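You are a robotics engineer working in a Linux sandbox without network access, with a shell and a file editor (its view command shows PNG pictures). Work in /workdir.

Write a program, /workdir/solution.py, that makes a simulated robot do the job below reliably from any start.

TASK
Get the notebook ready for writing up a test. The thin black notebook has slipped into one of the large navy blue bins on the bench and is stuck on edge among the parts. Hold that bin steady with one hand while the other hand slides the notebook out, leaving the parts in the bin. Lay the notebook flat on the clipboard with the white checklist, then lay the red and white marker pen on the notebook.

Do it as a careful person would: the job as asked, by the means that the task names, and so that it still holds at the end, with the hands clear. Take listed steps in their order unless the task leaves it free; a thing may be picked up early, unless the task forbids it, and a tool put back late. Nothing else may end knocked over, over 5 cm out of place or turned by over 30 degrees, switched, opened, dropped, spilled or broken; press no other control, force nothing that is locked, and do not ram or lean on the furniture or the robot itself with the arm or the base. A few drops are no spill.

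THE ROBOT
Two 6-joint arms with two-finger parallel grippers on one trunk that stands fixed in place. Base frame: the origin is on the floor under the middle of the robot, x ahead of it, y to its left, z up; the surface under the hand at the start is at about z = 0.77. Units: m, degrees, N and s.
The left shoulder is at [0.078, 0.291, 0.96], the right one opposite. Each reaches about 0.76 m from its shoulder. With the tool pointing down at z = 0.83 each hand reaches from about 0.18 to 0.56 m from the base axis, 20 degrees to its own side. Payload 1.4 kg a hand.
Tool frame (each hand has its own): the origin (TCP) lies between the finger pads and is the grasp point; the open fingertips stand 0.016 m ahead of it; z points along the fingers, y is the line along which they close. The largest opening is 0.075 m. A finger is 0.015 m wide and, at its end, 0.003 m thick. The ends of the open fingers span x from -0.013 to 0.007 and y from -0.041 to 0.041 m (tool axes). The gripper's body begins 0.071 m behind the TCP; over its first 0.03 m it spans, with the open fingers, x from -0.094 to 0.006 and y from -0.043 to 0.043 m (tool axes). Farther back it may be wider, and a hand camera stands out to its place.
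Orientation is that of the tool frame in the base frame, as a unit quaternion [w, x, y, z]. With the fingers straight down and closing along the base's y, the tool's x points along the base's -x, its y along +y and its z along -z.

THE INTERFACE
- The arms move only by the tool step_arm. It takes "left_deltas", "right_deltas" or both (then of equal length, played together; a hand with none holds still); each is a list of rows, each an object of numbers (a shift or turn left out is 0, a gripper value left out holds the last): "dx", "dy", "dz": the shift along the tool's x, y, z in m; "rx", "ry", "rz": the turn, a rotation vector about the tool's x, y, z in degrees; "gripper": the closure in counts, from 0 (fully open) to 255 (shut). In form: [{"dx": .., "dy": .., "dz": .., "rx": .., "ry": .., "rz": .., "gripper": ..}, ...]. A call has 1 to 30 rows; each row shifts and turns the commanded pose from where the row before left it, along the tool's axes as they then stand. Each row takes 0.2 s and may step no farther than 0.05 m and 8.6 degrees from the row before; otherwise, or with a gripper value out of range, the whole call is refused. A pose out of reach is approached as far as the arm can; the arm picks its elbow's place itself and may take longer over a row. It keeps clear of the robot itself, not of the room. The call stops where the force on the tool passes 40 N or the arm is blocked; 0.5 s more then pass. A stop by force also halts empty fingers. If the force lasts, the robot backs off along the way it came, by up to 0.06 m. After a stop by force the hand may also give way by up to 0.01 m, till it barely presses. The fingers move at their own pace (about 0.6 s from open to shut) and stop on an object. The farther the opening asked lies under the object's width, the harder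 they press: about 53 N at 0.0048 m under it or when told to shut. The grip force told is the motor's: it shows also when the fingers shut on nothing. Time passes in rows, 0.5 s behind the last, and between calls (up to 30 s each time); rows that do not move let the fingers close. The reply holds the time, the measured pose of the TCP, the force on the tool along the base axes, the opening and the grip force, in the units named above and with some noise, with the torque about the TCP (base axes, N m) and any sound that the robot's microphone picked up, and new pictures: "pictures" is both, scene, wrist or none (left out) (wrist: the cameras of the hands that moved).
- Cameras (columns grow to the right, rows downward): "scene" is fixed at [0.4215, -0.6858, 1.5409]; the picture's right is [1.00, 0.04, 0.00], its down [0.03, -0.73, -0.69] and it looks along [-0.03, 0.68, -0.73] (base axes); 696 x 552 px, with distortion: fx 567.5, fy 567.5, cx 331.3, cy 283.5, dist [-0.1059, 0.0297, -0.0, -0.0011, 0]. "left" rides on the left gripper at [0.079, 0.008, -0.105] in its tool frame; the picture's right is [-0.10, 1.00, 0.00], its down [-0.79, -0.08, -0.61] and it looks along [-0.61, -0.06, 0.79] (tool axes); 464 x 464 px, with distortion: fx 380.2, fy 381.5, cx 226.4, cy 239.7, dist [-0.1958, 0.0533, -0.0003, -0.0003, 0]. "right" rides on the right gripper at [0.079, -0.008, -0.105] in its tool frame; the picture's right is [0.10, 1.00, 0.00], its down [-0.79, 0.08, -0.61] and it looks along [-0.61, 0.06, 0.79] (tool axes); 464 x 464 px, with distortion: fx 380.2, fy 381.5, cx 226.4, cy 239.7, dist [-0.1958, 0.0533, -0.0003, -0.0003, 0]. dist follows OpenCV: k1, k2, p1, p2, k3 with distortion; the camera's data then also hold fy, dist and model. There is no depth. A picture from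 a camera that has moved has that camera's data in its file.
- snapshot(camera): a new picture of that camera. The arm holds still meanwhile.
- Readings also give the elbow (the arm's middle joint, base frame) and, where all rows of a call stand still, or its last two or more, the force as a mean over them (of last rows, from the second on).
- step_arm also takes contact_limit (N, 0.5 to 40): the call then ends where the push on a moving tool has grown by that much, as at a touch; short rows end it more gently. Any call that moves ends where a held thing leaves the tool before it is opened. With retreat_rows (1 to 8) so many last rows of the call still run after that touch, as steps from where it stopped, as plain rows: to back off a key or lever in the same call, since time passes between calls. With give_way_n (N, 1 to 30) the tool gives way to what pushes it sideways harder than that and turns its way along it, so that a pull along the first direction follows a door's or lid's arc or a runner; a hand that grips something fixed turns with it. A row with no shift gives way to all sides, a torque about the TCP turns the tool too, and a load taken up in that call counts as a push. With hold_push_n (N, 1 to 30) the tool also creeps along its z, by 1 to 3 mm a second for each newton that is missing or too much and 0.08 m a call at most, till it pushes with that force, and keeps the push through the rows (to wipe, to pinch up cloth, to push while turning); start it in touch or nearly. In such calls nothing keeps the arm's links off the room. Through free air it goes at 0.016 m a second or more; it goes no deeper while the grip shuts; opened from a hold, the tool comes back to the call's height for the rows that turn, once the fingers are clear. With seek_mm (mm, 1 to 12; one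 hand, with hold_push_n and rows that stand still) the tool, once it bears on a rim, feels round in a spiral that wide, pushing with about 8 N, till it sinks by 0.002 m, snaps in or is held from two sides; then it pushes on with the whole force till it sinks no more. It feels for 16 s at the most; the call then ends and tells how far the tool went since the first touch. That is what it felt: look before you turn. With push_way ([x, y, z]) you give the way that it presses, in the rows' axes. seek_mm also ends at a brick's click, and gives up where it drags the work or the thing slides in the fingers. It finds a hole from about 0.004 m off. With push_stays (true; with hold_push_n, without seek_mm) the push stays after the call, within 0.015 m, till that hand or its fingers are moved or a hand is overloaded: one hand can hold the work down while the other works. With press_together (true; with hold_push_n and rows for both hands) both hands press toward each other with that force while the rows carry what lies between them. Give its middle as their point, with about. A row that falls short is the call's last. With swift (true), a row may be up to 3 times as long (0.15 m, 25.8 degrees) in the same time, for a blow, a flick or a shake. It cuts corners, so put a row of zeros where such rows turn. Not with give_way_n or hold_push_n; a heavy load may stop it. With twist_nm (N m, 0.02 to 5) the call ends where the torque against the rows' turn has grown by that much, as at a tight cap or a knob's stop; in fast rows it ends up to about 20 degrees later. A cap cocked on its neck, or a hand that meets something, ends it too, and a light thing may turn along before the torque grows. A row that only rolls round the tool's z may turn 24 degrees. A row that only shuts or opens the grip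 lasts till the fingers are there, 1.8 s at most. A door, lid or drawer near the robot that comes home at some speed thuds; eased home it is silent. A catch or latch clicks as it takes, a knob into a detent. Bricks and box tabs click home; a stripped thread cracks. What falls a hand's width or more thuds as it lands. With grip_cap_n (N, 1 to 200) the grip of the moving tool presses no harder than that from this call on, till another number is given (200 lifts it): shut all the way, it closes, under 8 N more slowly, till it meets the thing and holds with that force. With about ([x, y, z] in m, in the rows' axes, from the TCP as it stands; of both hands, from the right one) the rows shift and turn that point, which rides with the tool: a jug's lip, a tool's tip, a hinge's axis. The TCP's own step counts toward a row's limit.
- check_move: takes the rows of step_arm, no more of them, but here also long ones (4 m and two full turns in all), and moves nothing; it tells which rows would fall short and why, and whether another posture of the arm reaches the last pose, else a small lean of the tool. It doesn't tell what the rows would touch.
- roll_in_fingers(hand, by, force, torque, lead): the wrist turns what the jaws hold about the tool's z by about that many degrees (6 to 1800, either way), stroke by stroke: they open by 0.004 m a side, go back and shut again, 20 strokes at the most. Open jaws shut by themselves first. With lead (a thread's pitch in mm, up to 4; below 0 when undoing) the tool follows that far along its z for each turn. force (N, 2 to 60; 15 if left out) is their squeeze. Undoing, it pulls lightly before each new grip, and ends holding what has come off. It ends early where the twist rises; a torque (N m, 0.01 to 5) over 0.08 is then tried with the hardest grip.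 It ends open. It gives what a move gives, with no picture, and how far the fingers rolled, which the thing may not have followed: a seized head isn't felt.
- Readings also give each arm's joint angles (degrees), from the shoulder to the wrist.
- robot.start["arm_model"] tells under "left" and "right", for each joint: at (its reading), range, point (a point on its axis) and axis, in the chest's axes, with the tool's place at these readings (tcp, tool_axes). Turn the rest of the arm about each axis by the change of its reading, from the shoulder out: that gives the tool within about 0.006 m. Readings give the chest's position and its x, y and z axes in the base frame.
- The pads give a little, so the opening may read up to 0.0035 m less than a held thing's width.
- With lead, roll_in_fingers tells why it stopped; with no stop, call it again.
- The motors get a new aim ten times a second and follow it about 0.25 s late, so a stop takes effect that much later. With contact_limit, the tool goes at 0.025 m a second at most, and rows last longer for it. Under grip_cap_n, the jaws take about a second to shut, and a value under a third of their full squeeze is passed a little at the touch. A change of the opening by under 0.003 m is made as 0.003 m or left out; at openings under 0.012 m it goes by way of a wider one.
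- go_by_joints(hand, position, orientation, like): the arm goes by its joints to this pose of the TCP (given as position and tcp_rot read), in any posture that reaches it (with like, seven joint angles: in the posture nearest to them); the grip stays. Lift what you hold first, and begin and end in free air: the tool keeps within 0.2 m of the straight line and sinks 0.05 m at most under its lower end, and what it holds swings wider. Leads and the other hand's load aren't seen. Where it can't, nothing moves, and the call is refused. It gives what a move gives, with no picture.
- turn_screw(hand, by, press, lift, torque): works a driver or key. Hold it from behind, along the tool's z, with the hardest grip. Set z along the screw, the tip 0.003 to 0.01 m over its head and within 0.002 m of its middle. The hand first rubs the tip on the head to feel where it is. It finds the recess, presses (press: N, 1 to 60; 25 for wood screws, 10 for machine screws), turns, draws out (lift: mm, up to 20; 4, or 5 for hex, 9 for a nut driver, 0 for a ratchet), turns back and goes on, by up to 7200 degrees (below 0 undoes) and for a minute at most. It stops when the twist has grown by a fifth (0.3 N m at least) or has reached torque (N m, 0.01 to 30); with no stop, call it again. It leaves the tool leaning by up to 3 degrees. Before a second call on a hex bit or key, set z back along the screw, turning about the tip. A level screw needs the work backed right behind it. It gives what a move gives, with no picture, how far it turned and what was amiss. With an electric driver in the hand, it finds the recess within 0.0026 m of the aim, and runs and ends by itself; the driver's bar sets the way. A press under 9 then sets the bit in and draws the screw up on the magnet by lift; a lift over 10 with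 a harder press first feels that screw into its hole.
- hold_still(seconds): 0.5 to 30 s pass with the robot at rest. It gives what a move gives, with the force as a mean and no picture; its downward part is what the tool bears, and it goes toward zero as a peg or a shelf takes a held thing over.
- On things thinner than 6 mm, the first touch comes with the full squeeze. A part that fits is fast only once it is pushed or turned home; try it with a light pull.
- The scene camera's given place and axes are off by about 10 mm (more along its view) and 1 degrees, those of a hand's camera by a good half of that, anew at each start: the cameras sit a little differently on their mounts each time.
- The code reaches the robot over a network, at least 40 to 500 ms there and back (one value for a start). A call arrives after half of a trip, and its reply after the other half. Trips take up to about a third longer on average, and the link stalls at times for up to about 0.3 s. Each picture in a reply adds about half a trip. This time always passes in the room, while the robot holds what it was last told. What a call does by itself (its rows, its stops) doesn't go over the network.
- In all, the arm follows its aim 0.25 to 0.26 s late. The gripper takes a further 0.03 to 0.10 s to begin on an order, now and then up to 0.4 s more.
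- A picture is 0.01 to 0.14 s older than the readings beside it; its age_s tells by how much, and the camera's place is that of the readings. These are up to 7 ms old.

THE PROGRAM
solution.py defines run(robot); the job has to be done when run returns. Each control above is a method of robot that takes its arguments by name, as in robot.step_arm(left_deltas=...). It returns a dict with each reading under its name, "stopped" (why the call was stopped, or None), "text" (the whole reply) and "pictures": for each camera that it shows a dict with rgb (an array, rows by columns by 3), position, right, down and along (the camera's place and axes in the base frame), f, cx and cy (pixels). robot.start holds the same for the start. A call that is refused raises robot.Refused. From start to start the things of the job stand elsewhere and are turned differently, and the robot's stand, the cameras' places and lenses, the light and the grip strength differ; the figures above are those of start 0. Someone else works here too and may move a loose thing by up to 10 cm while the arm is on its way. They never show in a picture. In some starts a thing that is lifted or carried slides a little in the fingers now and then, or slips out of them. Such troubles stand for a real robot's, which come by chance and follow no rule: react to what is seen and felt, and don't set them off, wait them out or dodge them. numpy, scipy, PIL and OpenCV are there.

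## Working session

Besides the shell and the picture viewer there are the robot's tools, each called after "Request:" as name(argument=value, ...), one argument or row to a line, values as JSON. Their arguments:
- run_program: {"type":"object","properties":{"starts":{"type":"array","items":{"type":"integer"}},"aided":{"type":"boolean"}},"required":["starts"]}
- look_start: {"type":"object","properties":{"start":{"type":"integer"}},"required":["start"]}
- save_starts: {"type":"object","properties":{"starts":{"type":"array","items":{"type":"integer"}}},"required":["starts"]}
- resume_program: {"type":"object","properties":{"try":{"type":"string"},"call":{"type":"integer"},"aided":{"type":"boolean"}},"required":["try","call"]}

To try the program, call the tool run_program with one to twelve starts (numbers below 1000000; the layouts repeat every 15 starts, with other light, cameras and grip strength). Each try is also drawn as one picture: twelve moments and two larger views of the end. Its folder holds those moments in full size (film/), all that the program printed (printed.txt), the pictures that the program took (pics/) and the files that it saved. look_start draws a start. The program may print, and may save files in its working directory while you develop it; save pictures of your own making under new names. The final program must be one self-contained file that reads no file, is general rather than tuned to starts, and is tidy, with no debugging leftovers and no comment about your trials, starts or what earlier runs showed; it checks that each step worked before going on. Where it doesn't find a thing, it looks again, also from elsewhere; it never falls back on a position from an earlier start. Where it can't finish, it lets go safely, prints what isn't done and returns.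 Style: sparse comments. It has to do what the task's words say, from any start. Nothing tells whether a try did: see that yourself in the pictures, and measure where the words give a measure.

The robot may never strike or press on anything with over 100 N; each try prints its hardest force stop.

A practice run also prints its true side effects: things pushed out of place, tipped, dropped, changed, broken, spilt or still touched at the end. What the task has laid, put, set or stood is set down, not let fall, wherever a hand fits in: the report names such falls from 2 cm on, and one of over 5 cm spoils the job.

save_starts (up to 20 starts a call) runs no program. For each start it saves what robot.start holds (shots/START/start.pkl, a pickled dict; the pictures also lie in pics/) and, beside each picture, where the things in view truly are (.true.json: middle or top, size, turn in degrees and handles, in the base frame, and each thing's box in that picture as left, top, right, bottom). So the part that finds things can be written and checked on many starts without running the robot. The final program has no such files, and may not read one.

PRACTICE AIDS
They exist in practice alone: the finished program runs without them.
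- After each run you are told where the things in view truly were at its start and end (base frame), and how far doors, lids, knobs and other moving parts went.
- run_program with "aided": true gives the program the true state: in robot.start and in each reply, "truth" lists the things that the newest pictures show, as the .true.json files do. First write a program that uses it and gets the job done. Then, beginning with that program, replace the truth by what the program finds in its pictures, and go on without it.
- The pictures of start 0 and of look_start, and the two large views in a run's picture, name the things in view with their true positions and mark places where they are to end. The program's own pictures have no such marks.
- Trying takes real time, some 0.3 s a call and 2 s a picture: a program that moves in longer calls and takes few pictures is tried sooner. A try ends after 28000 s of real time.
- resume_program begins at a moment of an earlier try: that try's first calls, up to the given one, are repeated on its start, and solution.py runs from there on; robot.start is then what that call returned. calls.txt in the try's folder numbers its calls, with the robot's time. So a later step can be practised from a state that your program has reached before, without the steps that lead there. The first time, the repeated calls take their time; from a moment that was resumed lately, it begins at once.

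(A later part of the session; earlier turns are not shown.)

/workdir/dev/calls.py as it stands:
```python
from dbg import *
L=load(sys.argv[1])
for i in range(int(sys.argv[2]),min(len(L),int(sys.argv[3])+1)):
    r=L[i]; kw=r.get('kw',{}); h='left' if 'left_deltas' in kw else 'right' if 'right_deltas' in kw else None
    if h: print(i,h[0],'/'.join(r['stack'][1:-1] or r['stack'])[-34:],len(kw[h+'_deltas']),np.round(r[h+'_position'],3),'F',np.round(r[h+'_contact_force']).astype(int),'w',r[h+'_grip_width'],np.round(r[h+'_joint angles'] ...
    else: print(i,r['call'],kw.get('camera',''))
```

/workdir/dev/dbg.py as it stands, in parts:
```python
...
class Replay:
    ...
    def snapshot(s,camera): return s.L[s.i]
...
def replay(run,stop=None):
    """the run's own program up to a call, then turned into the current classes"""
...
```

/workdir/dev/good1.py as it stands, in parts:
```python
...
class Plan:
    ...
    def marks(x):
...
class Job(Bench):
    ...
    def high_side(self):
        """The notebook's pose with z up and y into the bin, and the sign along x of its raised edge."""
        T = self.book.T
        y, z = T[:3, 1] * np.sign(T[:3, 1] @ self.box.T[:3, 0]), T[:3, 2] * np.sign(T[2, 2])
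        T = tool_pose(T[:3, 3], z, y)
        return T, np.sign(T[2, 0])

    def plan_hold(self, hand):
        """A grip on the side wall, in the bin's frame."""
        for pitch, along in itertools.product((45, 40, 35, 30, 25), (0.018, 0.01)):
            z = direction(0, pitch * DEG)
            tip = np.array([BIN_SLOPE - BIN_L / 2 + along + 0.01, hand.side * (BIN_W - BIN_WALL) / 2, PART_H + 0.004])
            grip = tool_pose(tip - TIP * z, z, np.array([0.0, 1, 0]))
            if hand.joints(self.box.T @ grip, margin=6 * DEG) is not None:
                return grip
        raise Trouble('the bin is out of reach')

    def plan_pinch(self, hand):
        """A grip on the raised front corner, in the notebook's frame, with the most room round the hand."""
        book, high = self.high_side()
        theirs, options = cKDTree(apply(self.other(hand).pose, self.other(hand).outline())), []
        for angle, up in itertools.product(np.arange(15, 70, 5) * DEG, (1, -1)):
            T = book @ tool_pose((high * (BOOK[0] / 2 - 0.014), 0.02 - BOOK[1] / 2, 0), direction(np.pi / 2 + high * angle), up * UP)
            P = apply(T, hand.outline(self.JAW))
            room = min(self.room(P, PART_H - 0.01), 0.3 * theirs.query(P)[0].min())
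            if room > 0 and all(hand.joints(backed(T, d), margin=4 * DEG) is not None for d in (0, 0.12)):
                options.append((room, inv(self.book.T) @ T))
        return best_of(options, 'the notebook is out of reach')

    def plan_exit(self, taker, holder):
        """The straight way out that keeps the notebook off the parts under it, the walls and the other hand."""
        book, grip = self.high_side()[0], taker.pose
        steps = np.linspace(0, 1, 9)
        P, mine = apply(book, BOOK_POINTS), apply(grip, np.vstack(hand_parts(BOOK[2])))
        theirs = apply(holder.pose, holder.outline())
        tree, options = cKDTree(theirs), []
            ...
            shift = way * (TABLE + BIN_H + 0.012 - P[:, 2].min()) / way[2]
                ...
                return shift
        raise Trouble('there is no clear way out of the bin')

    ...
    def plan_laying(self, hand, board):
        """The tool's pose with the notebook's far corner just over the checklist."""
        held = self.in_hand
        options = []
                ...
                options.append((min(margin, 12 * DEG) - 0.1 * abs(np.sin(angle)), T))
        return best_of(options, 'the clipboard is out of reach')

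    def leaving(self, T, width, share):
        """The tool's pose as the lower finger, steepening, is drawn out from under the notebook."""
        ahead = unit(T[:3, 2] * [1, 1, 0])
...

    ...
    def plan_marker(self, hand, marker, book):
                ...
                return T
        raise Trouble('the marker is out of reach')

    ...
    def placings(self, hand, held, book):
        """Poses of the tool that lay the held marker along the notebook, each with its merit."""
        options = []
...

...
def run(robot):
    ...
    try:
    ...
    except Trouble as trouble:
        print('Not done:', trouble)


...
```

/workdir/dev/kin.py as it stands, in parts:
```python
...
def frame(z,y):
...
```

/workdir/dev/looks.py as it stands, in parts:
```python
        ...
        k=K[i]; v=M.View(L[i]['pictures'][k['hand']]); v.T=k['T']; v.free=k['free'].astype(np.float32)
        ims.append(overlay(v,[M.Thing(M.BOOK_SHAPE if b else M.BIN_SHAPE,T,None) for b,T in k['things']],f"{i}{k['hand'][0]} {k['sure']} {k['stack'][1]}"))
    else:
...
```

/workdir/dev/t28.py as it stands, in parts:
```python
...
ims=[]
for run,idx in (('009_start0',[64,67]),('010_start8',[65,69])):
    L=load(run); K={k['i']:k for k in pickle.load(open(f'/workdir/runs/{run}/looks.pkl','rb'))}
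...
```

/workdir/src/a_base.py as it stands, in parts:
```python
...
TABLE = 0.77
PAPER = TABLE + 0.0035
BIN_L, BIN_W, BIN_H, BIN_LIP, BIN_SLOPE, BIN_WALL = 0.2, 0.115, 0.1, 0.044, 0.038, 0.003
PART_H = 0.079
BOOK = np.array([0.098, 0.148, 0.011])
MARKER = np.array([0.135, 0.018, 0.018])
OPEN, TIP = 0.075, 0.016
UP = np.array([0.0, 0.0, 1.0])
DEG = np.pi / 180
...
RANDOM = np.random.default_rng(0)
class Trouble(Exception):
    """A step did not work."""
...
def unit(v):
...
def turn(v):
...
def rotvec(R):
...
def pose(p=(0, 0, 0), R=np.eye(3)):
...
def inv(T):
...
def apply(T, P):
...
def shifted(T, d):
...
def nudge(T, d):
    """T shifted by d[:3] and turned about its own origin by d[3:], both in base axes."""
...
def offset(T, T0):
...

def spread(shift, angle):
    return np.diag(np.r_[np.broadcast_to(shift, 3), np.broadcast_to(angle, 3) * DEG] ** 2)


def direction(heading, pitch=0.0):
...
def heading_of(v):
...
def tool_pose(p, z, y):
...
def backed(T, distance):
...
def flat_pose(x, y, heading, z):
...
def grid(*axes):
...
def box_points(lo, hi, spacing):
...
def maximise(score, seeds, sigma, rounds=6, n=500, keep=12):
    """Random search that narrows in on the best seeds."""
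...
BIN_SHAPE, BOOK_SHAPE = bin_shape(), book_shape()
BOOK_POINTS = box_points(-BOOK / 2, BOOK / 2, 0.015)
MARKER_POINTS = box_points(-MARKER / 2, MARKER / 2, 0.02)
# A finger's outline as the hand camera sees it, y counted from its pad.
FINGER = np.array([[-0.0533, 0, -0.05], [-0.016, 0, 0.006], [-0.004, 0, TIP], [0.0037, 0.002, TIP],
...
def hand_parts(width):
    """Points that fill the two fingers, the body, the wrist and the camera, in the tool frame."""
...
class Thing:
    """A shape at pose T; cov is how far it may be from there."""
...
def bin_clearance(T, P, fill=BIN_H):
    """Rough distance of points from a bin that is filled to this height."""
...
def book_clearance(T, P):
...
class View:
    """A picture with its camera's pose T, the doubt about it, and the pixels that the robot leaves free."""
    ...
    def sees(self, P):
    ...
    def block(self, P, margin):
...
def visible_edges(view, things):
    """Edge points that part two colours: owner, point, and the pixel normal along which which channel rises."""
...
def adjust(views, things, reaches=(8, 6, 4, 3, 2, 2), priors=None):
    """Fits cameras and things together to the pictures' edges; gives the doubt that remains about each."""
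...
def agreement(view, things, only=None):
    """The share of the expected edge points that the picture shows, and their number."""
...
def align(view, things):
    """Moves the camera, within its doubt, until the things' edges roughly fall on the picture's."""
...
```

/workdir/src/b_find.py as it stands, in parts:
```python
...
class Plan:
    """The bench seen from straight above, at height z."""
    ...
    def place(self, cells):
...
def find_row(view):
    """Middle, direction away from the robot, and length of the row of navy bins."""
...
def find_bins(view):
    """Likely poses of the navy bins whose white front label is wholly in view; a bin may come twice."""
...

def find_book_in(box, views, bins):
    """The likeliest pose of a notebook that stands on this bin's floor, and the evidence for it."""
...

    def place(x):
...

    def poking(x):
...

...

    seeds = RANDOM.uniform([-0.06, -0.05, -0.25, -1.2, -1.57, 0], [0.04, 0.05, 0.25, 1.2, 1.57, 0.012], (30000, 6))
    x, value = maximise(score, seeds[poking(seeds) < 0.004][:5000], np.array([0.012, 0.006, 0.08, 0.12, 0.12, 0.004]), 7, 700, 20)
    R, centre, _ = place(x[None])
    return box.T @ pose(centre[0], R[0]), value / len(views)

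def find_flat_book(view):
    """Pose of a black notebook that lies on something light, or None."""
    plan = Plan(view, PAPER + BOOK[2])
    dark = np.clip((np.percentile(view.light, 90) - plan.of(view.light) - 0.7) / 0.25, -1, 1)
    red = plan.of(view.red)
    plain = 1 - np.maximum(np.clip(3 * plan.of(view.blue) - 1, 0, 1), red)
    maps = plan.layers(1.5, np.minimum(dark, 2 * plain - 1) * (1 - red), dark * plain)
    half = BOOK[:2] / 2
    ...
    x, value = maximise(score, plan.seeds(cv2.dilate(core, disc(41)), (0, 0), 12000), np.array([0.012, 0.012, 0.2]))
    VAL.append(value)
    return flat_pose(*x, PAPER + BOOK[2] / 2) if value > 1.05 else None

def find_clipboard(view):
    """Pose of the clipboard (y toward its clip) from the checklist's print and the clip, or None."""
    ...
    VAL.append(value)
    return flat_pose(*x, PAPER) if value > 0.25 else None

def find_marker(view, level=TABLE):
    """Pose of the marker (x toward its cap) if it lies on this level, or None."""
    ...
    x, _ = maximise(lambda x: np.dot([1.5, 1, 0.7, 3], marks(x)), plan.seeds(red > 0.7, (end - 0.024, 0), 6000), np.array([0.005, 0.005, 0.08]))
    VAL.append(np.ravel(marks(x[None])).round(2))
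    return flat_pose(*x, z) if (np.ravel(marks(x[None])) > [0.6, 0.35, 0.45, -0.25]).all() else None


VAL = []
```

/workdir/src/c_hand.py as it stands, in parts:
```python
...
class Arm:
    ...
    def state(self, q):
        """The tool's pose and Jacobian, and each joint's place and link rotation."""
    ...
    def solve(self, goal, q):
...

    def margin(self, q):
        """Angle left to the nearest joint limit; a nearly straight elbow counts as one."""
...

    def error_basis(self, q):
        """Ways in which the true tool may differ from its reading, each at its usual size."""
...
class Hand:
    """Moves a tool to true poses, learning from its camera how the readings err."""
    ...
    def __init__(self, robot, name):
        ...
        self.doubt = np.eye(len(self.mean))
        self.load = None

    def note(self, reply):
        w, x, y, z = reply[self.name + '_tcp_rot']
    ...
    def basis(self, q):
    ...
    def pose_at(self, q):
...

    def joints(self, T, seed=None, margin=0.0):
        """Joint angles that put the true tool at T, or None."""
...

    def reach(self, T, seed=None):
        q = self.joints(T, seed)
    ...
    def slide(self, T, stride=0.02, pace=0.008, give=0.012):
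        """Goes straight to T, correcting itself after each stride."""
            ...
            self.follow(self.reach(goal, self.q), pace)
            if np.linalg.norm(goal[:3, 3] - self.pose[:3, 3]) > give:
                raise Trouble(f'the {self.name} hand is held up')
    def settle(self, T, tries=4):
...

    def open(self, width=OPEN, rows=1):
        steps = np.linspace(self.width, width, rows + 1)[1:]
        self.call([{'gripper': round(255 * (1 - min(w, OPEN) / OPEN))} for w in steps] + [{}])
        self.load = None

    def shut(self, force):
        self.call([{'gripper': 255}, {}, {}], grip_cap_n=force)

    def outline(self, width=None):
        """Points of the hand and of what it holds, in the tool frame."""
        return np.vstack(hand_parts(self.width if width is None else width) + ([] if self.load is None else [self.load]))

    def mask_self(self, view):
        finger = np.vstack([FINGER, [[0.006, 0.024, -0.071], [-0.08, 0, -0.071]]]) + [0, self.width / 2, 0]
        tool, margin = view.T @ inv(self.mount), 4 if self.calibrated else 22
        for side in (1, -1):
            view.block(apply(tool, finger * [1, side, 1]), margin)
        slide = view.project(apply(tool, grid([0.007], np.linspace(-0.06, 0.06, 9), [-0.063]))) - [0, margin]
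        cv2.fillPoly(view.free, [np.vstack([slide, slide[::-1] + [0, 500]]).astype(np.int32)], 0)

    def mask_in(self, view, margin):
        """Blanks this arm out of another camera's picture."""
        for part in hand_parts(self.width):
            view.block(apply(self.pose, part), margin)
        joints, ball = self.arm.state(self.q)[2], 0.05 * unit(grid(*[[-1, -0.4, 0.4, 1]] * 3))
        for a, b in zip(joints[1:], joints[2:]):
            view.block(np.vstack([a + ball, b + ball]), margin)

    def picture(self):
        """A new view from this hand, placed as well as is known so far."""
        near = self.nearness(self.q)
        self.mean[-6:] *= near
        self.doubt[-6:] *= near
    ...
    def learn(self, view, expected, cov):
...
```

```bash
cd /workdir && python3 - <<'E'
b=open('src/b_find.py').read()
b=b.replace("    VAL.append(value)\n","").replace("    VAL.append(np.ravel(marks(x[None])).round(2))\n","").replace("\n\nVAL = []\n","\n")
b=b.replace("if value > 1.05 else None","if value > 1.5 else None").replace("if value > 0.25 else None","if value > 0.38 else None")
b=b.replace('''or None."""
    plan = Plan(view, PAPER)
''','''or None."""
    view, book = copy.deepcopy(view), find_flat_book(view)
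    if book is not None:
        view.block(apply(book, BOOK_POINTS), 6)
    plan = Plan(view, PAPER)
''')
b=b.replace("def find_book_in(box, views, bins):","def find_book_in(box, views, bins, tries=1):")
i=b.index("    seeds = RANDOM.uniform([-0.06"); j=b.index("    R, centre, _ = place(x[None])")
b=b[:i]+'''    def search():
        seeds = RANDOM.uniform([-0.06, -0.05, -0.25, -1.2, -1.57, 0], [0.04, 0.05, 0.25, 1.2, 1.57, 0.012], (30000, 6))
        return maximise(score, seeds[poking(seeds) < 0.004][:5000], np.array([0.012, 0.006, 0.08, 0.12, 0.12, 0.004]), 7, 700, 20)

    x, value = max((search() for _ in range(tries)), key=lambda found: found[1])
'''+b[j:]
open('src/b_find.py','w').write(b.rstrip('\n')+'\n\n\n')

a=open('src/a_base.py').read()
a=a.replace("MARKER_POINTS = box_points(-MARKER / 2, MARKER / 2, 0.02)\n","BALL = 0.045 * unit(grid(*[[-1, -0.4, 0.4, 1]] * 3))[::3]\n")
a=a.replace('''def spread(shift''','''def apart(A, B):
    return np.linalg.norm(A[:3, 3] - B[:3, 3])


def spread(shift''')
open('src/a_base.py','w').write(a.rstrip('\n')+'\n\n\n')

c=open('src/c_hand.py').read()
i=c.index("    def margin(self, q):"); j=c.index("    def error_basis")
c=c[:i]+'''    def ease(self, q):
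        """Degrees left to the nearest joint limit, to a stretched elbow or to a folded wrist."""
        return min((q - self.range[:, 0] - np.array([0, 0, 33, 0, 8, 0]) * DEG).min(), (self.range[:, 1] - q).min()) / DEG

'''+c[j:]
c=c.replace("        self.load = None\n\n    def note","        self.load = self.held = None\n\n    def note")
i=c.index("    def joints(self, T"); j=c.index("    def reach(self, T")
c=c[:i]+'''    def joints(self, T, seed=None):
        """Joint angles that put the true tool at T, or None."""
        T = T @ self.mount @ inv(self.nominal)
        facing = heading_of(T[:2, 3] - self.arm.points[0, :2]) * self.arm.axes[0, 2]
        q = np.array([facing, 0.4, 1.3, 0.8, 1.57, 0]) if seed is None else seed
        for limit in (0.03, 0.005, 3e-4):
            q, miss = self.arm.solve(nudge(T, -self.basis(q) @ self.mean), q)
            if miss > limit:
                return None
        return q

    def ease(self, *poses):
        least, q = 90, None
        for T in poses:
            q = self.joints(T, q)
            if q is None:
                return -90
            least = min(least, self.arm.ease(q))
        return least

    def joint_error(self, q):
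        J = self.arm.state(q)[1]
        return J.T @ np.linalg.solve(J @ J.T + 2e-4 * np.eye(6), self.basis(q) @ self.mean)

    def call(self, rows, **options):
        reply = self.robot.step_arm(**{self.name + '_deltas': rows}, **options)
        self.note(reply)
        if reply['stopped'] or 'out of reach' in reply['text']:
            self.command, self.slack = self.read, np.zeros(6)
            raise Trouble(f"the {self.name} arm was stopped: {reply['stopped'] or 'out of reach'}")

    def rows_to(self, T):
        rows = []
        while True:
            step = inv(self.command) @ T
            step = np.r_[step[:3, 3], rotvec(step[:3, :3]) / DEG]
            share = min(1, 0.045 / (np.linalg.norm(step[:3]) + 1e-9), 8 / (np.linalg.norm(step[3:]) + 1e-9))
            rows.append(dict(zip(('dx', 'dy', 'dz', 'rx', 'ry', 'rz'), map(float, share * step))))
            self.command = self.command @ pose(share * step[:3], turn(share * step[3:] * DEG))
            if share == 1:
                return rows

    def follow(self, goal, pace):
        """Goes by the joints to goal, leading each by the lag that friction gives it, and slowly where the error changes."""
        start, travel = self.q, goal - self.q
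        lead = np.clip(self.arm.solve(self.command, start)[0] - start - self.PLAY * self.slack, -3 * DEG, 3 * DEG)
        length = sum(np.abs(self.arm.state(start + s * travel)[1] @ travel) for s in (0.2, 0.5, 0.8)) / 3
        drift = np.abs(self.joint_error(goal) - self.joint_error(start)).max()
        n = int(max(np.linalg.norm(length[:3]) / pace, 0.25 * np.linalg.norm(length[3:]) / pace, drift / (0.5 * DEG))) + 1
        rows = []
        for i in range(1, n + 1):
            self.slack = np.clip(self.slack + travel / n / (0.25 * DEG), -1, 1)
            q = np.clip(start + travel * i / n + lead + self.PLAY * self.slack, *self.arm.range.T)
            rows += self.rows_to(self.arm.state(q)[0])
        for i in range(0, len(rows), 30):
            self.call(rows[i:i + 30])

'''+c[j:]
c=c.replace("np.linalg.norm(goal[:3, 3] - self.pose[:3, 3]) > give","apart(goal, self.pose) > give")
i=c.index("    def open(self"); j=c.index("    def mask_self")
c=c[:i]+'''    def open(self, width=OPEN, rows=1):
        steps = np.linspace(self.width, width, rows + 1)[1:]
        self.load = None
        self.call([{'gripper': round(255 * (1 - np.clip(w, 0, OPEN) / OPEN))} for w in steps] + [{}])

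    def shut(self, force):
        self.call([{'gripper': 255}, {}, {}], grip_cap_n=force)

    def holds(self):
        """Whether the jaws still stand as far apart as their load is thick."""
        if self.load is not None and abs(self.width - self.load[2]) > 0.006:
            self.load = None
        return self.load is not None

    def load_points(self):
        return np.zeros((0, 3)) if self.load is None else apply(self.held, box_points(-self.load / 2, self.load / 2, 0.015))

    def outline(self, width=None):
        """Points of the hand and of what it holds, in the tool frame."""
        return np.vstack(hand_parts(self.width if width is None else width) + [self.load_points()])

    def limbs(self, q, T):
        """Points round the forearm and the wrist when the tool is at T."""
        read, _, joints, _ = self.arm.state(q)
        centres = np.vstack([np.linspace(joints[2], joints[3], 5), joints[4]])
        return (apply(T @ inv(read), centres)[:, None] + BALL).reshape(-1, 3)

'''+c[j:]
c=c.replace("joints, ball = self.arm.state(self.q)[2], 0.05 * unit(grid(*[[-1, -0.4, 0.4, 1]] * 3))","joints = self.arm.state(self.q)[2]").replace("np.vstack([a + ball, b + ball])","np.vstack([a + 1.2 * BALL, b + 1.2 * BALL])")
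c=c.replace('''is known so far."""
        near =''','''is known so far."""
        self.call([{}] * 5)
        near =''')
open('src/c_hand.py','w').write(c.rstrip('\n')+'\n\n\n')
E
cat > src/d_map.py <<'E'
# ---------------------------------------------------------------- looking round

class Bench:
    """What is known of the bench, and the looks that keep it up to date."""
    FIRM, SHIFTY, LOOSE = (spread([s, s, 0.0003], [0.1, 0.1, a]) for s, a in ((0.0007, 0.3), (0.004, 2), (0.02, 6)))
    PARKED = np.array([-30, -15, 110, 70, 90, 0]) * DEG

    def __init__(self, robot):
        self.robot = robot
        self.hands = [Hand(robot, 'left'), Hand(robot, 'right')]
        self.bins, self.views, self.box, self.book, self.row = [], [], None, None, None

    def other(self, hand):
        return self.hands[hand is self.hands[0]]

    def nearer(self, point):
        return self.hands[int(point[1] < 0.02)]

    def things(self):
        return self.bins + ([self.book] if self.book else [])

    def room(self, P, fill=BIN_H):
        """Least distance of the points from the bins."""
        return min((bin_clearance(b.T, P, fill).min(initial=1) for b in self.bins), default=1.0)

    def gauge(self, hand, near, floor=0.07):
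        """A function of the joints: the arm's distance from the bins, the other arm and a level over the bench."""
        other, outline, load = self.other(hand), hand.outline()[::2], hand.load_points()
        theirs = cKDTree(np.vstack([apply(other.pose, other.outline()), other.limbs(other.q, other.pose)]))
        fix = inv(hand.arm.state(near)[0]) @ hand.pose_at(near)

        def gap(q):
            T = hand.arm.state(q)[0] @ fix
            P = np.vstack([apply(T, outline), hand.limbs(q, T)])
            gaps = [self.room(P), self.room(apply(T, load) * [1, 1, 0] + TABLE * UP), P[:, 2].min() - TABLE - floor,
                    theirs.query(P, distance_upper_bound=0.06)[0].min() - 0.01]
            gaps += [book_clearance(self.book.T, P).min()] if self.book else []
            return min(gaps + ([0.05 - ((P - self.row[0]) @ self.row[1]).max()] if self.row else []))
        return gap

    def travel(self, hand, goal, pace=0.03, floor=0.07):
        """Goes to these joint angles, with a detour if the direct way passes low or close to anything."""
        gap, s = self.gauge(hand, goal, floor), np.linspace(0, 1, 17)
        length = apart(hand.pose_at(goal), hand.pose)
        need = np.minimum(np.minimum(gap(hand.q) + 0.25 * length * s, gap(goal) + 0.25 * length * (1 - s)), 0.035)

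        def score(via):
            path = np.vstack([np.linspace(hand.q, via, 9), np.linspace(via, goal, 9)[1:]])
            return min(0, min(gap(q) - n for q, n in zip(path, need)) + 0.004) - 0.004 * np.linalg.norm(via - middle)

        middle = via = (hand.q + goal) / 2
        best = score(via)
        for k in range(150):
            if best > -0.004:
                break
            trial = via + (0.06 if k < 40 else 0.15) * RANDOM.normal(size=6)
            value = score(trial) if hand.arm.ease(trial) > min(3, hand.arm.ease(middle)) else -1
            via, best = (trial, value) if value > best else (via, best)
        if best < -0.025:
            raise Trouble(f'the {hand.name} hand has no clear way')
        for q in [goal] if via is middle else [via, goal]:
            hand.follow(q, pace)

    def park(self, hand):
        if np.abs(hand.q - self.PARKED).max() > 8 * DEG:
            self.travel(hand, self.PARKED)

    def register(self, view, expected, new=None):
        """Fits the view to the bins and notes what it shows of them; gives the camera's remaining doubt, or None."""
        known = self.things() + ([new] if new else [])
        things, start = [copy.copy(t) for t in known], view.T
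        if not things or len(visible_edges(view, things)[0]) < (40 if self.bins else 100):
            return None
        if not (new and self.bins):
            align(view, things)
        covs = adjust([view], things, (12, 8, 6, 4, 3, 2, 2), [expected] + [t.T for t in things])
        if any(share < 0.6 or count < 30 for share, count in (agreement(view, things), agreement(view, things, new and things[-1]))):
            view.T = start
            return None
        for thing, fitted, cov in zip(known, things, covs[1:]):
            thing.T = fitted.T
            thing.cov = cov + (spread(0.0015, 1) if thing is self.book else 0.2 * self.FIRM) if self.bins else self.FIRM
        return covs[0]

    def look(self, hand, again=True):
        view = hand.picture()
        self.other(hand).mask_in(view, 12)
        for h in self.hands:
            view.block(apply(h.pose, h.load_points()), 12)
        expected = view.T
        cov = self.register(view, expected)
        for T in find_bins(view) if cov is not None or not self.bins else ():
            new = Thing(BIN_SHAPE, T, self.LOOSE)
            if all(apart(T, b.T) > 0.8 * BIN_W for b in self.bins) and self.register(view, expected, new) is not None:
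                self.bins.append(new)
                cov = self.register(view, expected)
        view.sure = cov is not None
        if view.sure:
            hand.learn(view, expected, cov)
        elif again and self.bins and agreement(view, self.things())[1] >= 40:
            hand.doubt += 0.3 * np.eye(len(hand.doubt))
            return self.look(hand, False)
        return view

    def peer(self, hand, point, pitch, distance, heading=None):
        """Looks at a point with the tool at about this pitch; None if the arm cannot."""
        heading = heading_of(self.row[1]) if heading is None else heading
        for lean, scale in itertools.product((0, 10, 20, 30), (1, 0.85, 1.2)):
            spot = hand.nominal[:3, 3] + scale * distance * np.array([-0.39, 0, 0.92])
            q = hand.joints(tool_pose(point, direction(heading, (pitch - lean) * DEG), direction(heading + np.pi / 2)) @ pose(-spot))
            if q is not None and hand.arm.ease(q) > 4 and hand.pose_at(q)[2, 3] > TABLE + 0.15:
                self.park(self.other(hand))
                if self.gauge(hand, q)(q) > 0.01:
                    self.travel(hand, q)
                    return self.look(hand)

    def scene(self):
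        view = View(self.robot.snapshot(camera='scene')['pictures']['scene'])
        for hand in self.hands:
            hand.mask_in(view, 8)
        return view

    def find_the_row(self):
        for hand in self.hands:
            self.park(hand)
        self.row = find_row(self.scene())
        for hand, swing in itertools.product(self.hands, (30, 60)):
            if not self.row:
                self.park(self.other(hand))
                self.travel(hand, self.PARKED + np.array([swing, 10, -20, 0, 0, 0]) * DEG)
                self.row = find_row(hand.picture())
        if not self.row:
            raise Trouble('no navy bins are in view')

    def row_point(self, depth, place, height):
        middle, away, _ = self.row
        return middle + depth * away + place * np.cross(UP, away) + height * UP

    def map_bins(self):
        """Looks along the row from its middle to both ends, each view overlapping the last."""
        self.bins, self.views, self.box, self.book = [], [], None, None
        self.find_the_row()
        along = np.cross(UP, self.row[1])
        outmost = lambda side: max((side * (b.T[:3, 3] - self.row[0]) @ along for b in self.bins), default=0)

        def adds_bins(place, distance):
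            point, before = self.row_point(-0.06, place, 0.04), len(self.bins)
            self.views.append(self.peer(self.nearer(point), point, 70, distance))
            return len(self.bins) > before

        if not any(adds_bins(place, 0.34) for place in (0, 0.06, -0.06, 0.12, -0.12)):
            raise Trouble('no navy bin could be made out')
        for side in (-1, 1):
            while adds_bins(side * (outmost(side) + 0.08), 0.34) or (
                    outmost(side) < self.row[2] / 2 - BIN_W and adds_bins(side * (outmost(side) + 0.11), 0.4)):
                pass

    def scan(self, finder, near, hand=None):
        """Looks over the strip of bench before the bins, nearest places first, until the finder finds its thing."""
        points = [self.row_point(depth, place, 0) for depth in (-0.2, -0.3) for place in np.arange(-0.4, 0.5, 0.2)]
        for point in sorted(points, key=lambda p: np.linalg.norm(p - near)):
            view = self.peer(hand or self.nearer(point), point, 85, 0.34)
            T = finder(view) if view else None
            if T is not None:
                return T

    def search_bins(self):
        """Finds the bin with the notebook in it and the notebook's pose."""
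        def inspect(box, tries=1):
            rim = apply(box.T, box_points((-0.08, -0.05, 0.08), (0.04, 0.05, 0.08), 0.02))
            views = [v for v in self.views if v and v.sure and v.sees(rim).mean() > 0.6]
            return (*find_book_in(box, views, self.bins, tries), views) if views else (None, 3, views)

        for box in sorted(self.bins, key=lambda b: -inspect(b)[1]):
            inside = apply(box.T, (-0.04, 0, 0.06))
            for swing in (0, 35, -25):
                self.views.append(self.peer(self.nearer(inside), inside, 70, 0.27, heading_of(box.T[:, 0]) + swing * DEG))
                if not swing and inspect(box, 2)[1] < 5:
                    break
            else:
                T, _, views = inspect(box, 3)
                book = Thing(BOOK_SHAPE, T, spread(0.01, 5))
                book.cov = adjust(views, [copy.copy(b) for b in self.bins] + [book])[-1] + spread(0.002, 1.5)
                if np.mean([agreement(v, self.bins + [book], book)[0] for v in views]) > 0.55:
                    self.box, self.book = box, book
                    return True
        return False


E
cat > src/e_job.py <<'E'
# ---------------------------------------------------------------- the job

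def best_of(options, complaint):
    if not options:
        raise Trouble(complaint)
    return max(options, key=lambda option: option[0])[1]


def lowered(T, points, level):
    """T at the height where the lowest of these points is on the level."""
    return shifted(T, (level - apply(T, points)[:, 2].min()) * UP)


class Job(Bench):
    JAW, WIDE = 0.034, 0.05
    STEPS = ['take the notebook out of the bin', 'lay the notebook on the clipboard', 'lay the marker on the notebook']

    def __init__(self, robot):
        super().__init__(robot)
        self.board = self.flat = None
        self.stage = 0

    def check_grip(self, hand):
        if not hand.holds():
            raise Trouble(f'the {hand.name} hand does not hold its load')

    # -- out of the bin

    def high_side(self):
        """The notebook's pose with z up and y into the bin, and the sign along x of its raised edge."""
        T = self.book.T
        y, z = T[:3, 1] * np.sign(T[:3, 1] @ self.box.T[:3, 0]), T[:3, 2] * np.sign(T[2, 2])
        T = tool_pose(T[:3, 3], z, y)
        return T, np.sign(T[2, 0])

    def plan_hold(self, hand):
        """A grip on the side wall above the parts, in the bin's frame."""
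        options = []
        for pitch, along in itertools.product((45, 40, 35, 30, 25), (0.028, 0.02)):
            z = direction(0, pitch * DEG)
            tip = np.array([BIN_SLOPE - BIN_L / 2 + along, hand.side * (BIN_W - BIN_WALL) / 2, PART_H + 0.004])
            grip = tool_pose(tip - TIP * z, z, np.array([0.0, 1, 0]))
            ease = hand.ease(self.box.T @ grip)
            if ease > -12:
                options.append((min(ease, 12) + 0.4 * pitch + 300 * along, grip))
        return best_of(options, 'the bin is out of reach')

    def plan_pinch(self, hand):
        """A grip on the raised front corner, in the notebook's frame, with the most room round the hand."""
        book, high = self.high_side()
        theirs, options = cKDTree(apply(self.other(hand).pose, self.other(hand).outline())), []
        for angle, up in itertools.product(np.arange(15, 70, 5) * DEG, (1, -1)):
            T = book @ tool_pose((high * (BOOK[0] / 2 - 0.014), 0.02 - BOOK[1] / 2, 0), direction(np.pi / 2 + high * angle), up * UP)
            P = apply(T, hand.outline(self.JAW))
            room = min(self.room(P, PART_H - 0.01), 0.3 * theirs.query(P)[0].min())
            ease = hand.ease(backed(T, 0.12), T) if room > 0 else -90
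            if ease > -12:
                options.append((room + 0.0002 * min(ease, 10), inv(self.book.T) @ T))
        return best_of(options, 'the notebook is out of reach')

    def plan_exit(self, taker, holder):
        """The straight way out that keeps the notebook off the parts under it, the walls and the other hand."""
        book, grip = self.high_side()[0], taker.pose
        steps = np.linspace(0, 1, 9)
        P, mine = apply(book, BOOK_POINTS), apply(grip, np.vstack(hand_parts(BOOK[2])))
        theirs = apply(holder.pose, holder.outline())
        tree, options = cKDTree(theirs), []
        for way in unit(grid(np.linspace(-1.1, -0.2, 7), np.linspace(-0.6, 0.6, 9), [0.75])) @ self.box.T[:3, :3].T:
            shift = way * (TABLE + BIN_H + 0.012 - P[:, 2].min()) / way[2]
            walls = np.array([self.room(P + s * shift, 0) for s in steps])
            hand = [min(book_clearance(shifted(book, s * shift), theirs).min(), tree.query(mine + s * shift)[0].min()) for s in steps]
            gaps = np.r_[(walls[1:] - min(walls[0], 0)) / np.minimum(3 * steps[1:], 1), hand, 0.1 * way @ book[:3, 2]]
            options.append((gaps.min(), shift))
        for gap, shift in sorted(options, key=lambda option: -option[0]):
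            if gap > -0.002 and taker.ease(shifted(grip, shift / 2), shifted(grip, shift)) > -5:
                return shift
        raise Trouble('there is no clear way out of the bin')

    def close_in(self, hand, thing, grip, distances):
        """Brings the half-open jaws to a grip on the thing, looking twice on the way."""
        self.travel(hand, hand.reach(shifted(backed(thing.T @ grip, distances[0]), 0.005 * UP)))
        for distance in (distances[1], 0):
            view = self.look(hand)
            if not view.sure or (thing is self.book and agreement(view, self.things(), thing)[0] < 0.45):
                raise Trouble('the bin or the notebook is not where it was')
            if not distance:
                hand.open(self.JAW)
            hand.slide(backed(thing.T @ grip, distance), 0.03 if distance else 0.02)
        hand.settle(thing.T @ grip)

    def hold_bin(self, hand):
        self.close_in(hand, self.box, self.plan_hold(hand), (0.1, 0.05))
        hand.shut(30)
        if not 0.001 < hand.width < BIN_WALL + 0.004:
            raise Trouble('the hand missed the wall of the bin')
        self.box.cov, self.book.cov = self.SHIFTY, self.book.cov + self.SHIFTY / 2

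    def take_out_book(self):
        book, high = self.high_side()
        taker = self.hands[int(high * book[:3, 0] @ self.box.T[:3, 1] < 0)]
        holder = self.other(taker)
        self.park(taker)
        self.hold_bin(holder)
        grip = self.plan_pinch(taker)
        self.close_in(taker, self.book, grip, (0.12, 0.06))
        start, way = taker.pose, self.plan_exit(taker, holder)
        taker.shut(200)
        taker.load, taker.held = BOOK, inv(start) @ self.high_side()[0]
        self.check_grip(taker)
        try:
            taker.slide(shifted(taker.pose, way), 0.015)
        except Trouble:
            if taker.holds():
                taker.slide(start, give=0.03)
                taker.open(self.JAW, 2)
            raise
        self.book, self.box.cov, self.stage = None, self.SHIFTY, 1
        self.check_grip(taker)
        self.travel(taker, taker.reach(shifted(self.plan_laying(taker), 0.1 * UP)), 0.02)
        self.withdraw(holder)
        self.look(holder)
        self.park(holder)

    # -- onto the clipboard

    def view_board(self, hand=None):
        """Finds the clipboard, and the notebook if it lies flat near it; gives the view from above."""
        for _ in range(4):
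            view = None if self.board is None else self.peer(hand or self.nearer(self.board[:3, 3]), self.board[:3, 3], 88, 0.35)
            seen, self.flat = (find_clipboard(view), find_flat_book(view)) if view else (None, None)
            if seen is None:
                seen = self.scan(find_clipboard, self.row_point(-0.2, 0, 0) if self.board is None else self.board[:3, 3], hand)
            elif apart(seen, self.board) < 0.05:
                self.board = seen
                return view
            if seen is None:
                break
            self.board = seen
        raise Trouble('the clipboard was not found')

    def leaving(self, T, width, share):
        """The tool's pose as the lower finger, steepening, is drawn out from under the notebook."""
        ahead = unit(T[:3, 2] * [1, 1, 0])
        tip = np.array([0, -np.sign(T[2, 1]) * (width / 2 + 0.003), TIP])
        R = turn(min(2 * share, 1) * 33 * DEG * np.cross(UP, ahead)) @ T[:3, :3]
        return pose(np.r_[(apply(T, tip) - 0.07 * share * ahead)[:2], PAPER + 0.003] - R @ tip, R)

    def plan_laying(self, hand):
        """The tool's pose with the notebook's far corner just over the checklist."""
        options, load, parts = [], hand.load_points(), np.vstack(hand_parts(OPEN))
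        for angle, aside in itertools.product(np.arange(0, 360, 10) * DEG, (0, -0.02, 0.02)):
            flat = self.board @ pose((aside, -0.008, 0), turn(angle * UP))
            T = flat @ inv(hand.held)
            T = pose(R=turn(17 * DEG * np.cross(UP, T[:3, 2])) @ T[:3, :3])
            T = lowered(shifted(T, flat[:3, 3] - apply(T, load).mean(0)), load, PAPER + 0.001)
            path = [T, self.leaving(T, OPEN, 1), shifted(T, 0.1 * UP)]
            ease = hand.ease(*path)
            if ease > -5:
                room = min(self.room(np.vstack([apply(P, parts), hand.limbs(hand.reach(P), P)])) for P in path)
                if room > 0.008:
                    options.append((min(ease, 10) + 400 * min(room, 0.035) - 150 * abs(aside) - 3 * abs(np.sin(angle)), T))
        return best_of(options, 'the clipboard is out of reach')

    def lay_book(self, hand):
        for attempt in range(3):
            board, lay = self.board, self.plan_laying(hand)
            self.park(self.other(hand))
            self.travel(hand, hand.reach(shifted(lay, 0.1 * UP)), 0.02)
            self.look(hand)
            hand.slide(shifted(lay, 0.04 * UP), 0.04)
            seen = find_clipboard(self.look(hand))
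            if (seen is not None and apart(seen, board) < 0.03) or (attempt and apart(board, before) < 0.015):
                break
            hand.slide(shifted(lay, 0.1 * UP), 0.04)
            before = board
            self.view_board(hand)
        else:
            raise Trouble('the clipboard keeps moving')
        self.check_grip(hand)
        hand.slide(lay)
        hand.settle(lay)
        hand.open(0.06, 5)
        for share in np.linspace(0, 1, 6):
            hand.slide(self.leaving(lay, 0.06, share), 0.03)
        hand.slide(shifted(hand.pose, 0.1 * UP), 0.05, 0.02, 0.03)
        hand.open()

    def book_is_laid(self):
        if self.flat is None:
            return False
        corners = apply(inv(self.board) @ self.flat, BOOK_POINTS)[:, :2]
        return (corners.min(0) > [-0.125, -0.17]).all() and (corners.max(0) < [0.125, 0.125]).all()

    # -- the marker

    def level_at(self, T):
        """Height of what lies under this place."""
        for base, half, level in ((self.flat, BOOK[:2] / 2, PAPER + BOOK[2] + 0.001), (self.board, [0.115, 0.16], PAPER)):
            if (np.abs(apply(inv(base), T[:3, 3])[:2]) < half).all():
                return level
        return TABLE

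    def spot_marker(self, view):
        for level in (TABLE, PAPER + BOOK[2]):
            seen = find_marker(view, level)
            if seen is not None:
                return find_marker(view, self.level_at(seen))

    def marker_is_laid(self, marker):
        return marker is not None and (np.abs(apply(inv(self.flat), marker[:3, 3])[:2]) < BOOK[:2] / 2 - [0.015, 0.03]).all()

    def over(self, T, height=0.075):
        """A pose above T from which the hand's camera shows all that is under the fingers."""
        return shifted(T, height * UP + 0.025 * unit(T[:3, 0] * [1, 1, 0]))

    def plan_taking(self, marker):
        """The hand and pose for taking the marker that are easiest there and over the notebook."""
        options = []
        for hand, sense, lean, roll in itertools.product(self.hands, (0, np.pi), (0, 10, -10, 20, -20), (0, 10, -10)):
            down = marker @ pose(R=turn(sense * UP) @ np.diag([-1, 1, -1]) @ turn([0, lean * DEG, 0]) @ turn([roll * DEG, 0, 0]))
            T = lowered(down, hand.outline(MARKER[1]), self.level_at(marker) + 0.002)
            ease = hand.ease(T, self.over(T)) if self.room(apply(T, hand.outline(self.WIDE))) > 0.008 else -90
            if ease > -8:
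                options.append((min(ease, 8) - 0.2 * abs(lean) - 0.5 * abs(roll), hand, T))
        options = sorted(options, key=lambda option: -option[0])[:6]
        return best_of([(merit + 0.5 * more, (hand, T)) for merit, hand, T in options
                        for more, _ in self.placings(hand, inv(T) @ marker)], 'the marker is out of reach')

    def placings(self, hand, held):
        """Poses of the tool that lay the held marker along the notebook, each with its merit."""
        options, fingers = [], np.vstack(hand_parts(0.028)[:2])
        for roll, skew, sense in itertools.product((0, 8, -8, 16, -16), (0, 20, -20), (90, 270)):
            cost = 0.5 * abs(roll) + 0.1 * abs(skew)
            if 8 - cost > max([merit for merit, _ in options], default=-99):
                T = self.flat @ pose((0, 0, (BOOK[2] + MARKER[2]) / 2 + 0.003), turn((sense + skew) * DEG * UP) @ turn([roll * DEG, 0, 0])) @ inv(held)
                T = max(T, lowered(T, fingers, PAPER + BOOK[2] + 0.003), key=lambda P: P[2, 3])
                ease = hand.ease(T, shifted(T, 0.06 * UP))
                if ease > -12:
                    options.append((min(ease, 8) - cost, T))
        return options

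    def take_marker(self, marker):
        if marker is None:
            hint = find_marker(self.scene())
            marker = self.scan(self.spot_marker, (self.flat if hint is None else hint)[:3, 3])
        for _ in range(4):
            if marker is None:
                raise Trouble('the marker was not found')
            hand, grip = self.plan_taking(marker)
            self.park(self.other(hand))
            self.travel(hand, hand.reach(self.over(grip)), floor=0.04)
            seen = self.spot_marker(self.look(hand))
            if seen is not None and apart(seen, marker) < 0.012 and seen[:3, 0] @ marker[:3, 0] > np.cos(10 * DEG):
                break
            marker = self.scan(self.spot_marker, marker[:3, 3]) if seen is None else seen
        else:
            raise Trouble('the marker keeps moving')
        grip = seen @ inv(marker) @ grip
        hand.open(self.WIDE)
        hand.slide(shifted(grip, 0.03 * UP), 0.03)
        hand.slide(grip, 0.015)
        hand.settle(grip)
        hand.shut(25)
        hand.load, hand.held = MARKER, inv(grip) @ seen
        self.check_grip(hand)
        hand.slide(shifted(grip, 0.06 * UP), 0.03, 0.015, 0.02)

    def lay_marker(self, hand):
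        self.park(self.other(hand))
        for _ in range(4):
            T = best_of(self.placings(hand, hand.held), 'the notebook is out of reach')
            view_from = max((self.over(T, 0.11), shifted(T, 0.08 * UP)), key=lambda P: min(hand.ease(P), 0))
            self.travel(hand, hand.reach(view_from), 0.02, 0.02)
            seen = find_flat_book(self.look(hand))
            if seen is None:
                self.view_board(hand)
                if self.flat is None:
                    raise Trouble('the notebook is not on the clipboard')
            moved, self.flat = (1, self.flat) if seen is None else (apart(seen, self.flat), seen)
            if moved < 0.015:
                break
        T = best_of(self.placings(hand, hand.held), 'the notebook is out of reach')
        self.travel(hand, hand.reach(shifted(T, 0.05 * UP)), 0.02, 0.02)
        self.check_grip(hand)
        hand.slide(T)
        hand.settle(T)
        hand.open(0.032, 3)
        hand.slide(shifted(T, 0.06 * UP), 0.03, 0.01, 0.02)
        hand.open()

    # -- the whole

    def withdraw(self, hand):
        """Backs away from whatever is near; a hand that carries nothing opens."""
        if not hand.holds() and hand.width < self.JAW - 0.004:
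            hand.open(self.JAW, 2)
        if self.gauge(hand, hand.q)(hand.q) < 0.015:
            ways = [backed(hand.pose, 0.09), shifted(hand.pose, 0.09 * UP)][::1 if hand.load is None else -1]
            hand.slide(next((T for T in ways if hand.joints(T, hand.q) is not None), hand.pose), 0.03, give=0.03)
        if hand.load is None:
            hand.open()

    def advance(self):
        """Looks at how things stand and takes the next step; True once all is done."""
        for hand in self.hands:
            if hand.holds():
                return (self.lay_book if hand.load is BOOK else self.lay_marker)(hand)
        if not self.bins:
            self.map_bins()
        view = self.view_board()
        if self.book_is_laid():
            self.stage, marker = 2, self.spot_marker(view)
            return self.marker_is_laid(marker) or self.take_marker(marker)
        if self.flat is None and self.search_bins():
            self.stage = 0
            return self.take_out_book()
        self.stage = min(self.stage, 1)
        raise Trouble('the notebook was not found in a bin')

    def clear(self, *steps):
        """Runs each step for both hands, the higher hand first, whatever happens to the others."""
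        for step, hand in itertools.product(steps, sorted(self.hands, key=lambda h: -h.pose[2, 3])):
            try:
                step(hand)
            except (Trouble, self.robot.Refused) as trouble:
                print('Trouble:', trouble)

    def put_down(self, hand):
        if hand.holds():
            try:
                hand.slide(lowered(hand.pose, hand.outline(), PAPER))
            finally:
                hand.open(self.WIDE, 4)

    def work(self):
        troubles = 0
        for _ in range(30):
            try:
                if self.advance():
                    self.stage = len(self.STEPS)
                    break
            except (Trouble, self.robot.Refused) as trouble:
                print('Trouble:', trouble)
                troubles += 1
                if troubles > MAX_TROUBLES:
                    break
                self.clear(self.withdraw, lambda hand: hand.holds() or self.park(hand))
                if not any(hand.holds() for hand in self.hands):
                    self.bins, self.book = [], None
        self.clear(self.put_down, self.withdraw, self.park)
        print('Not done: ' + '; '.join(self.STEPS[self.stage:]) if self.STEPS[self.stage:] else 'Done.')


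MAX_TROUBLES = 3


def run(robot):
    Job(robot).work()
E
cat > dev/wrap.py <<'E'


# dev logging
import pickle as _pickle, traceback as _tb
np.set_printoptions(precision=4, suppress=True, linewidth=170)
_run, _LOG, _LOOKS = run, [], []
class _Spy:
    def __init__(s, robot): s._r = robot; s.start = robot.start; s.Refused = robot.Refused; _LOG.append(dict(robot.start, call='start'))
    def __getattr__(s, name):
        def f(**kw):
            r = getattr(s._r, name)(**kw)
            import sys
            fr, st = sys._getframe(1), []
            while fr and fr.f_code.co_name != 'run':
                if fr.f_code.co_name not in ('_dlook', 'work', 'advance', 'call') and fr.f_code.co_name[0] != '<': st.append(fr.f_code.co_name)
                fr = fr.f_back
            _LOG.append(dict(r, call=name, kw=kw, stack=st[::-1]))
            if r.get('stopped') or 'sound' in r.get('text', '') or 'out of reach' in r.get('text', ''): print('#', len(_LOG) - 1, '/'.join(st[::-1]), [l[:90] for l in r['text'].split('\n') if 'sound' in l or 'out of reach' in l])
            return r
        return f
_look = Bench.look
def _dlook(self, hand, again=True):
    before = hand.pose
    v = _look(self, hand, again)
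    if _LOOKS and _LOOKS[-1]['i'] == len(_LOG) - 1: return v
    th = self.things()
    a = agreement(v, th) if th else (0, 0)
    d = offset(hand.pose, before)
    _LOOKS.append(dict(i=len(_LOG) - 1, hand=hand.name, T=v.T, free=v.free > .5, things=[(t.shape is BOOK_SHAPE, t.T) for t in th], sure=v.sure, pose=hand.pose, mount=hand.mount, stack=_LOG[-1]['stack'], agree=a, d=d, again=again))
    if VERBOSE: print('look', len(_LOG) - 1, hand.name[0], _LOG[-1]['stack'][:2], v.sure, round(a[0], 2), a[1], (d[:3] * 1e3).round().astype(int), round(np.linalg.norm(d[3:]) / DEG, 1), len(self.bins), (round(agreement(v, th, self.book)[0], 2), (inv(self.box.T) @ self.book.T)[:3, 3].round(3)) if self.book else '')
    return v
Bench.look = _dlook
def run(robot):
    try: _run(_Spy(robot))
    except Exception: print(_tb.format_exc()[-500:])
    finally: _pickle.dump(_LOG, open('log.pkl', 'wb')); _pickle.dump(_LOOKS, open('looks.pkl', 'wb')); print('calls', len(_LOG), 'time', [r['time_s'] for r in _LOG if 'time_s' in r][-1])
E
sed -i "s/k\['stack'\]\[1\]/k['stack'][0]/" dev/looks.py; sed -i "s#r\['stack'\]\[1:-1\] or r\['stack'\]#r['stack']#" dev/calls.py
cd dev; cat > t30.py <<'E'
from dbg import *
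from core import *
import time
j=replay('009_start0',50); l,r=j.hands
j.board=flat_pose(.355,-.168,-26*DEG,PAPER); r.held=j.in_hand; r.load=BOOK; l.load=None
for h in j.hands: h.mean[:]=0; print(h.pose_at(j.PARKED)[:3,3])
load_,parts=r.load_points(),np.vstack(hand_parts(OPEN))
t0=time.time(); best=j.plan_laying(r); print(time.time()-t0,best[:3,3],heading_of(best[:,2])/DEG)
for angle, aside in itertools.product(np.arange(0, 360, 10) * DEG, (0, -0.02)):
    flat = j.board @ pose((aside, -0.008, 0), turn(angle * UP)); T = flat @ inv(r.held)
    T = pose(R=turn(17 * DEG * np.cross(UP, T[:3, 2])) @ T[:3, :3]); T = lowered(shifted(T, flat[:3, 3] - apply(T, load_).mean(0)), load_, PAPER + 0.001)
    path = [T, j.leaving(T, OPEN, 1), shifted(T, 0.1 * UP)]; e=r.ease(*path)
    if e>-20: print(round(angle/DEG),aside,'head',round(heading_of(T[:,2])/DEG),'ease',round(e),[(r.reach(P)/DEG).round().astype(int) for P in path],'hand',[round(j.room(apply(P,parts)),3) for P in path],'limb',[round(j.room(r.limbs(r.reach(P),P)),3) for P in path],round(r.limbs(r.reach(T),T)[:,2].min()-TABLE,3))
E
python3 t30.py
```

```text
ended End() 50
[0.2476 0.4082 1.0155]
[ 0.2599 -0.4115  1.0014]
0.8433494567871094 [ 0.318  -0.2269  0.8244] 53.99999999999995
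310 0 head 44 ease 3 [array([-23,  42, 172, -85,  28,  55]), array([-21,  -5, 163,   2,  55,  32]), array([-23, -16, 170, -26,  28,  55])] hand [np.float64(0.074), np.float64(0.093), np.float64(0.111)] limb [np.float64(0.113), np.float64(0.13), np.float64(0.169)] 0.095
320 0 head 54 ease 11 [array([-25,  30, 160, -43,  21,  34]), array([-22,   5, 152,  12,  52,  17]), array([-25,  -4, 156,  -4,  21,  34])] hand [np.float64(0.049), np.float64(0.06), np.float64(0.088)] limb [np.float64(0.067), np.float64(0.093), np.float64(0.124)] 0.085
320 -0.02 head 54 ease 10 [array([-24,  30, 165, -47,  21,  34]), array([-22,   1, 156,  11,  52,  18]), array([-24,  -9, 160,  -3,  21,  34])] hand [np.float64(0.068), np.float64(0.078), np.float64(0.104)] limb [np.float64(0.084), np.float64(0.11), np.float64(0.14)] 0.085
330 0 head 64 ease 7 [array([-24,  31, 143,  -1,  17,   6]), array([-22,  14, 140,  23,  50,   5]), array([-24,   8, 139,  26,  17,   6])] hand [np.float64(0.024), np.float64(0.031), np.float64(0.066)] limb [np.float64(0.032), np.float64(0.058), np.float64(0.081)] 0.068
330 -0.02 head 64 ease 7 [array([-24,  30, 148,  -4,  17,   7]), array([-22,  10, 145,  21,  50,   5]), array([-24,   4, 144,  25,  17,   7])] hand [np.float64(0.044), np.float64(0.048), np.float64(0.083)] limb [np.float64(0.043), np.float64(0.075), np.float64(0.094)] 0.069
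340 0 head 74 ease 8 [array([-22,  40, 124,  35,  18, -20]), array([-20,  22, 128,  34,  50,  -6]), array([-22,  22, 121,  56,  18, -20])] hand [np.float64(-0.004), np.float64(0.005), np.float64(0.047)] limb [np.float64(-0.007), np.float64(0.03), np.float64(0.051)] 0.051
340 -0.02 head 74 ease 8 [array([-22,  37, 130,  31,  18, -19]), array([-20,  19, 133,  32,  50,  -5]), array([-22,  18, 127,  53,  18, -19])] hand [np.float64(0.016), np.float64(0.022), np.float64(0.064)] limb [np.float64(0.01), np.float64(0.044), np.float64(0.059)] 0.051
350 0 head 84 ease 10 [array([-20,  49, 107,  61,  22, -39]), array([-18,  30, 116,  44,  51, -16]), array([-20,  34, 105,  78,  22, -39])] hand [np.float64(-0.028), np.float64(-0.017), np.float64(0.031)] limb [np.float64(-0.029), np.float64(0.026), np.float64(0.04)] 0.04
350 -0.02 head 84 ease 12 [array([-19,  46, 114,  56,  22, -38]), array([-18,  26, 121,  42,  51, -15]), array([-19,  30, 112,  75,  22, -38])] hand [np.float64(-0.009), np.float64(-0.001), np.float64(0.044)] limb [np.float64(-0.021), np.float64(0.026), np.float64(0.04)] 0.04
```

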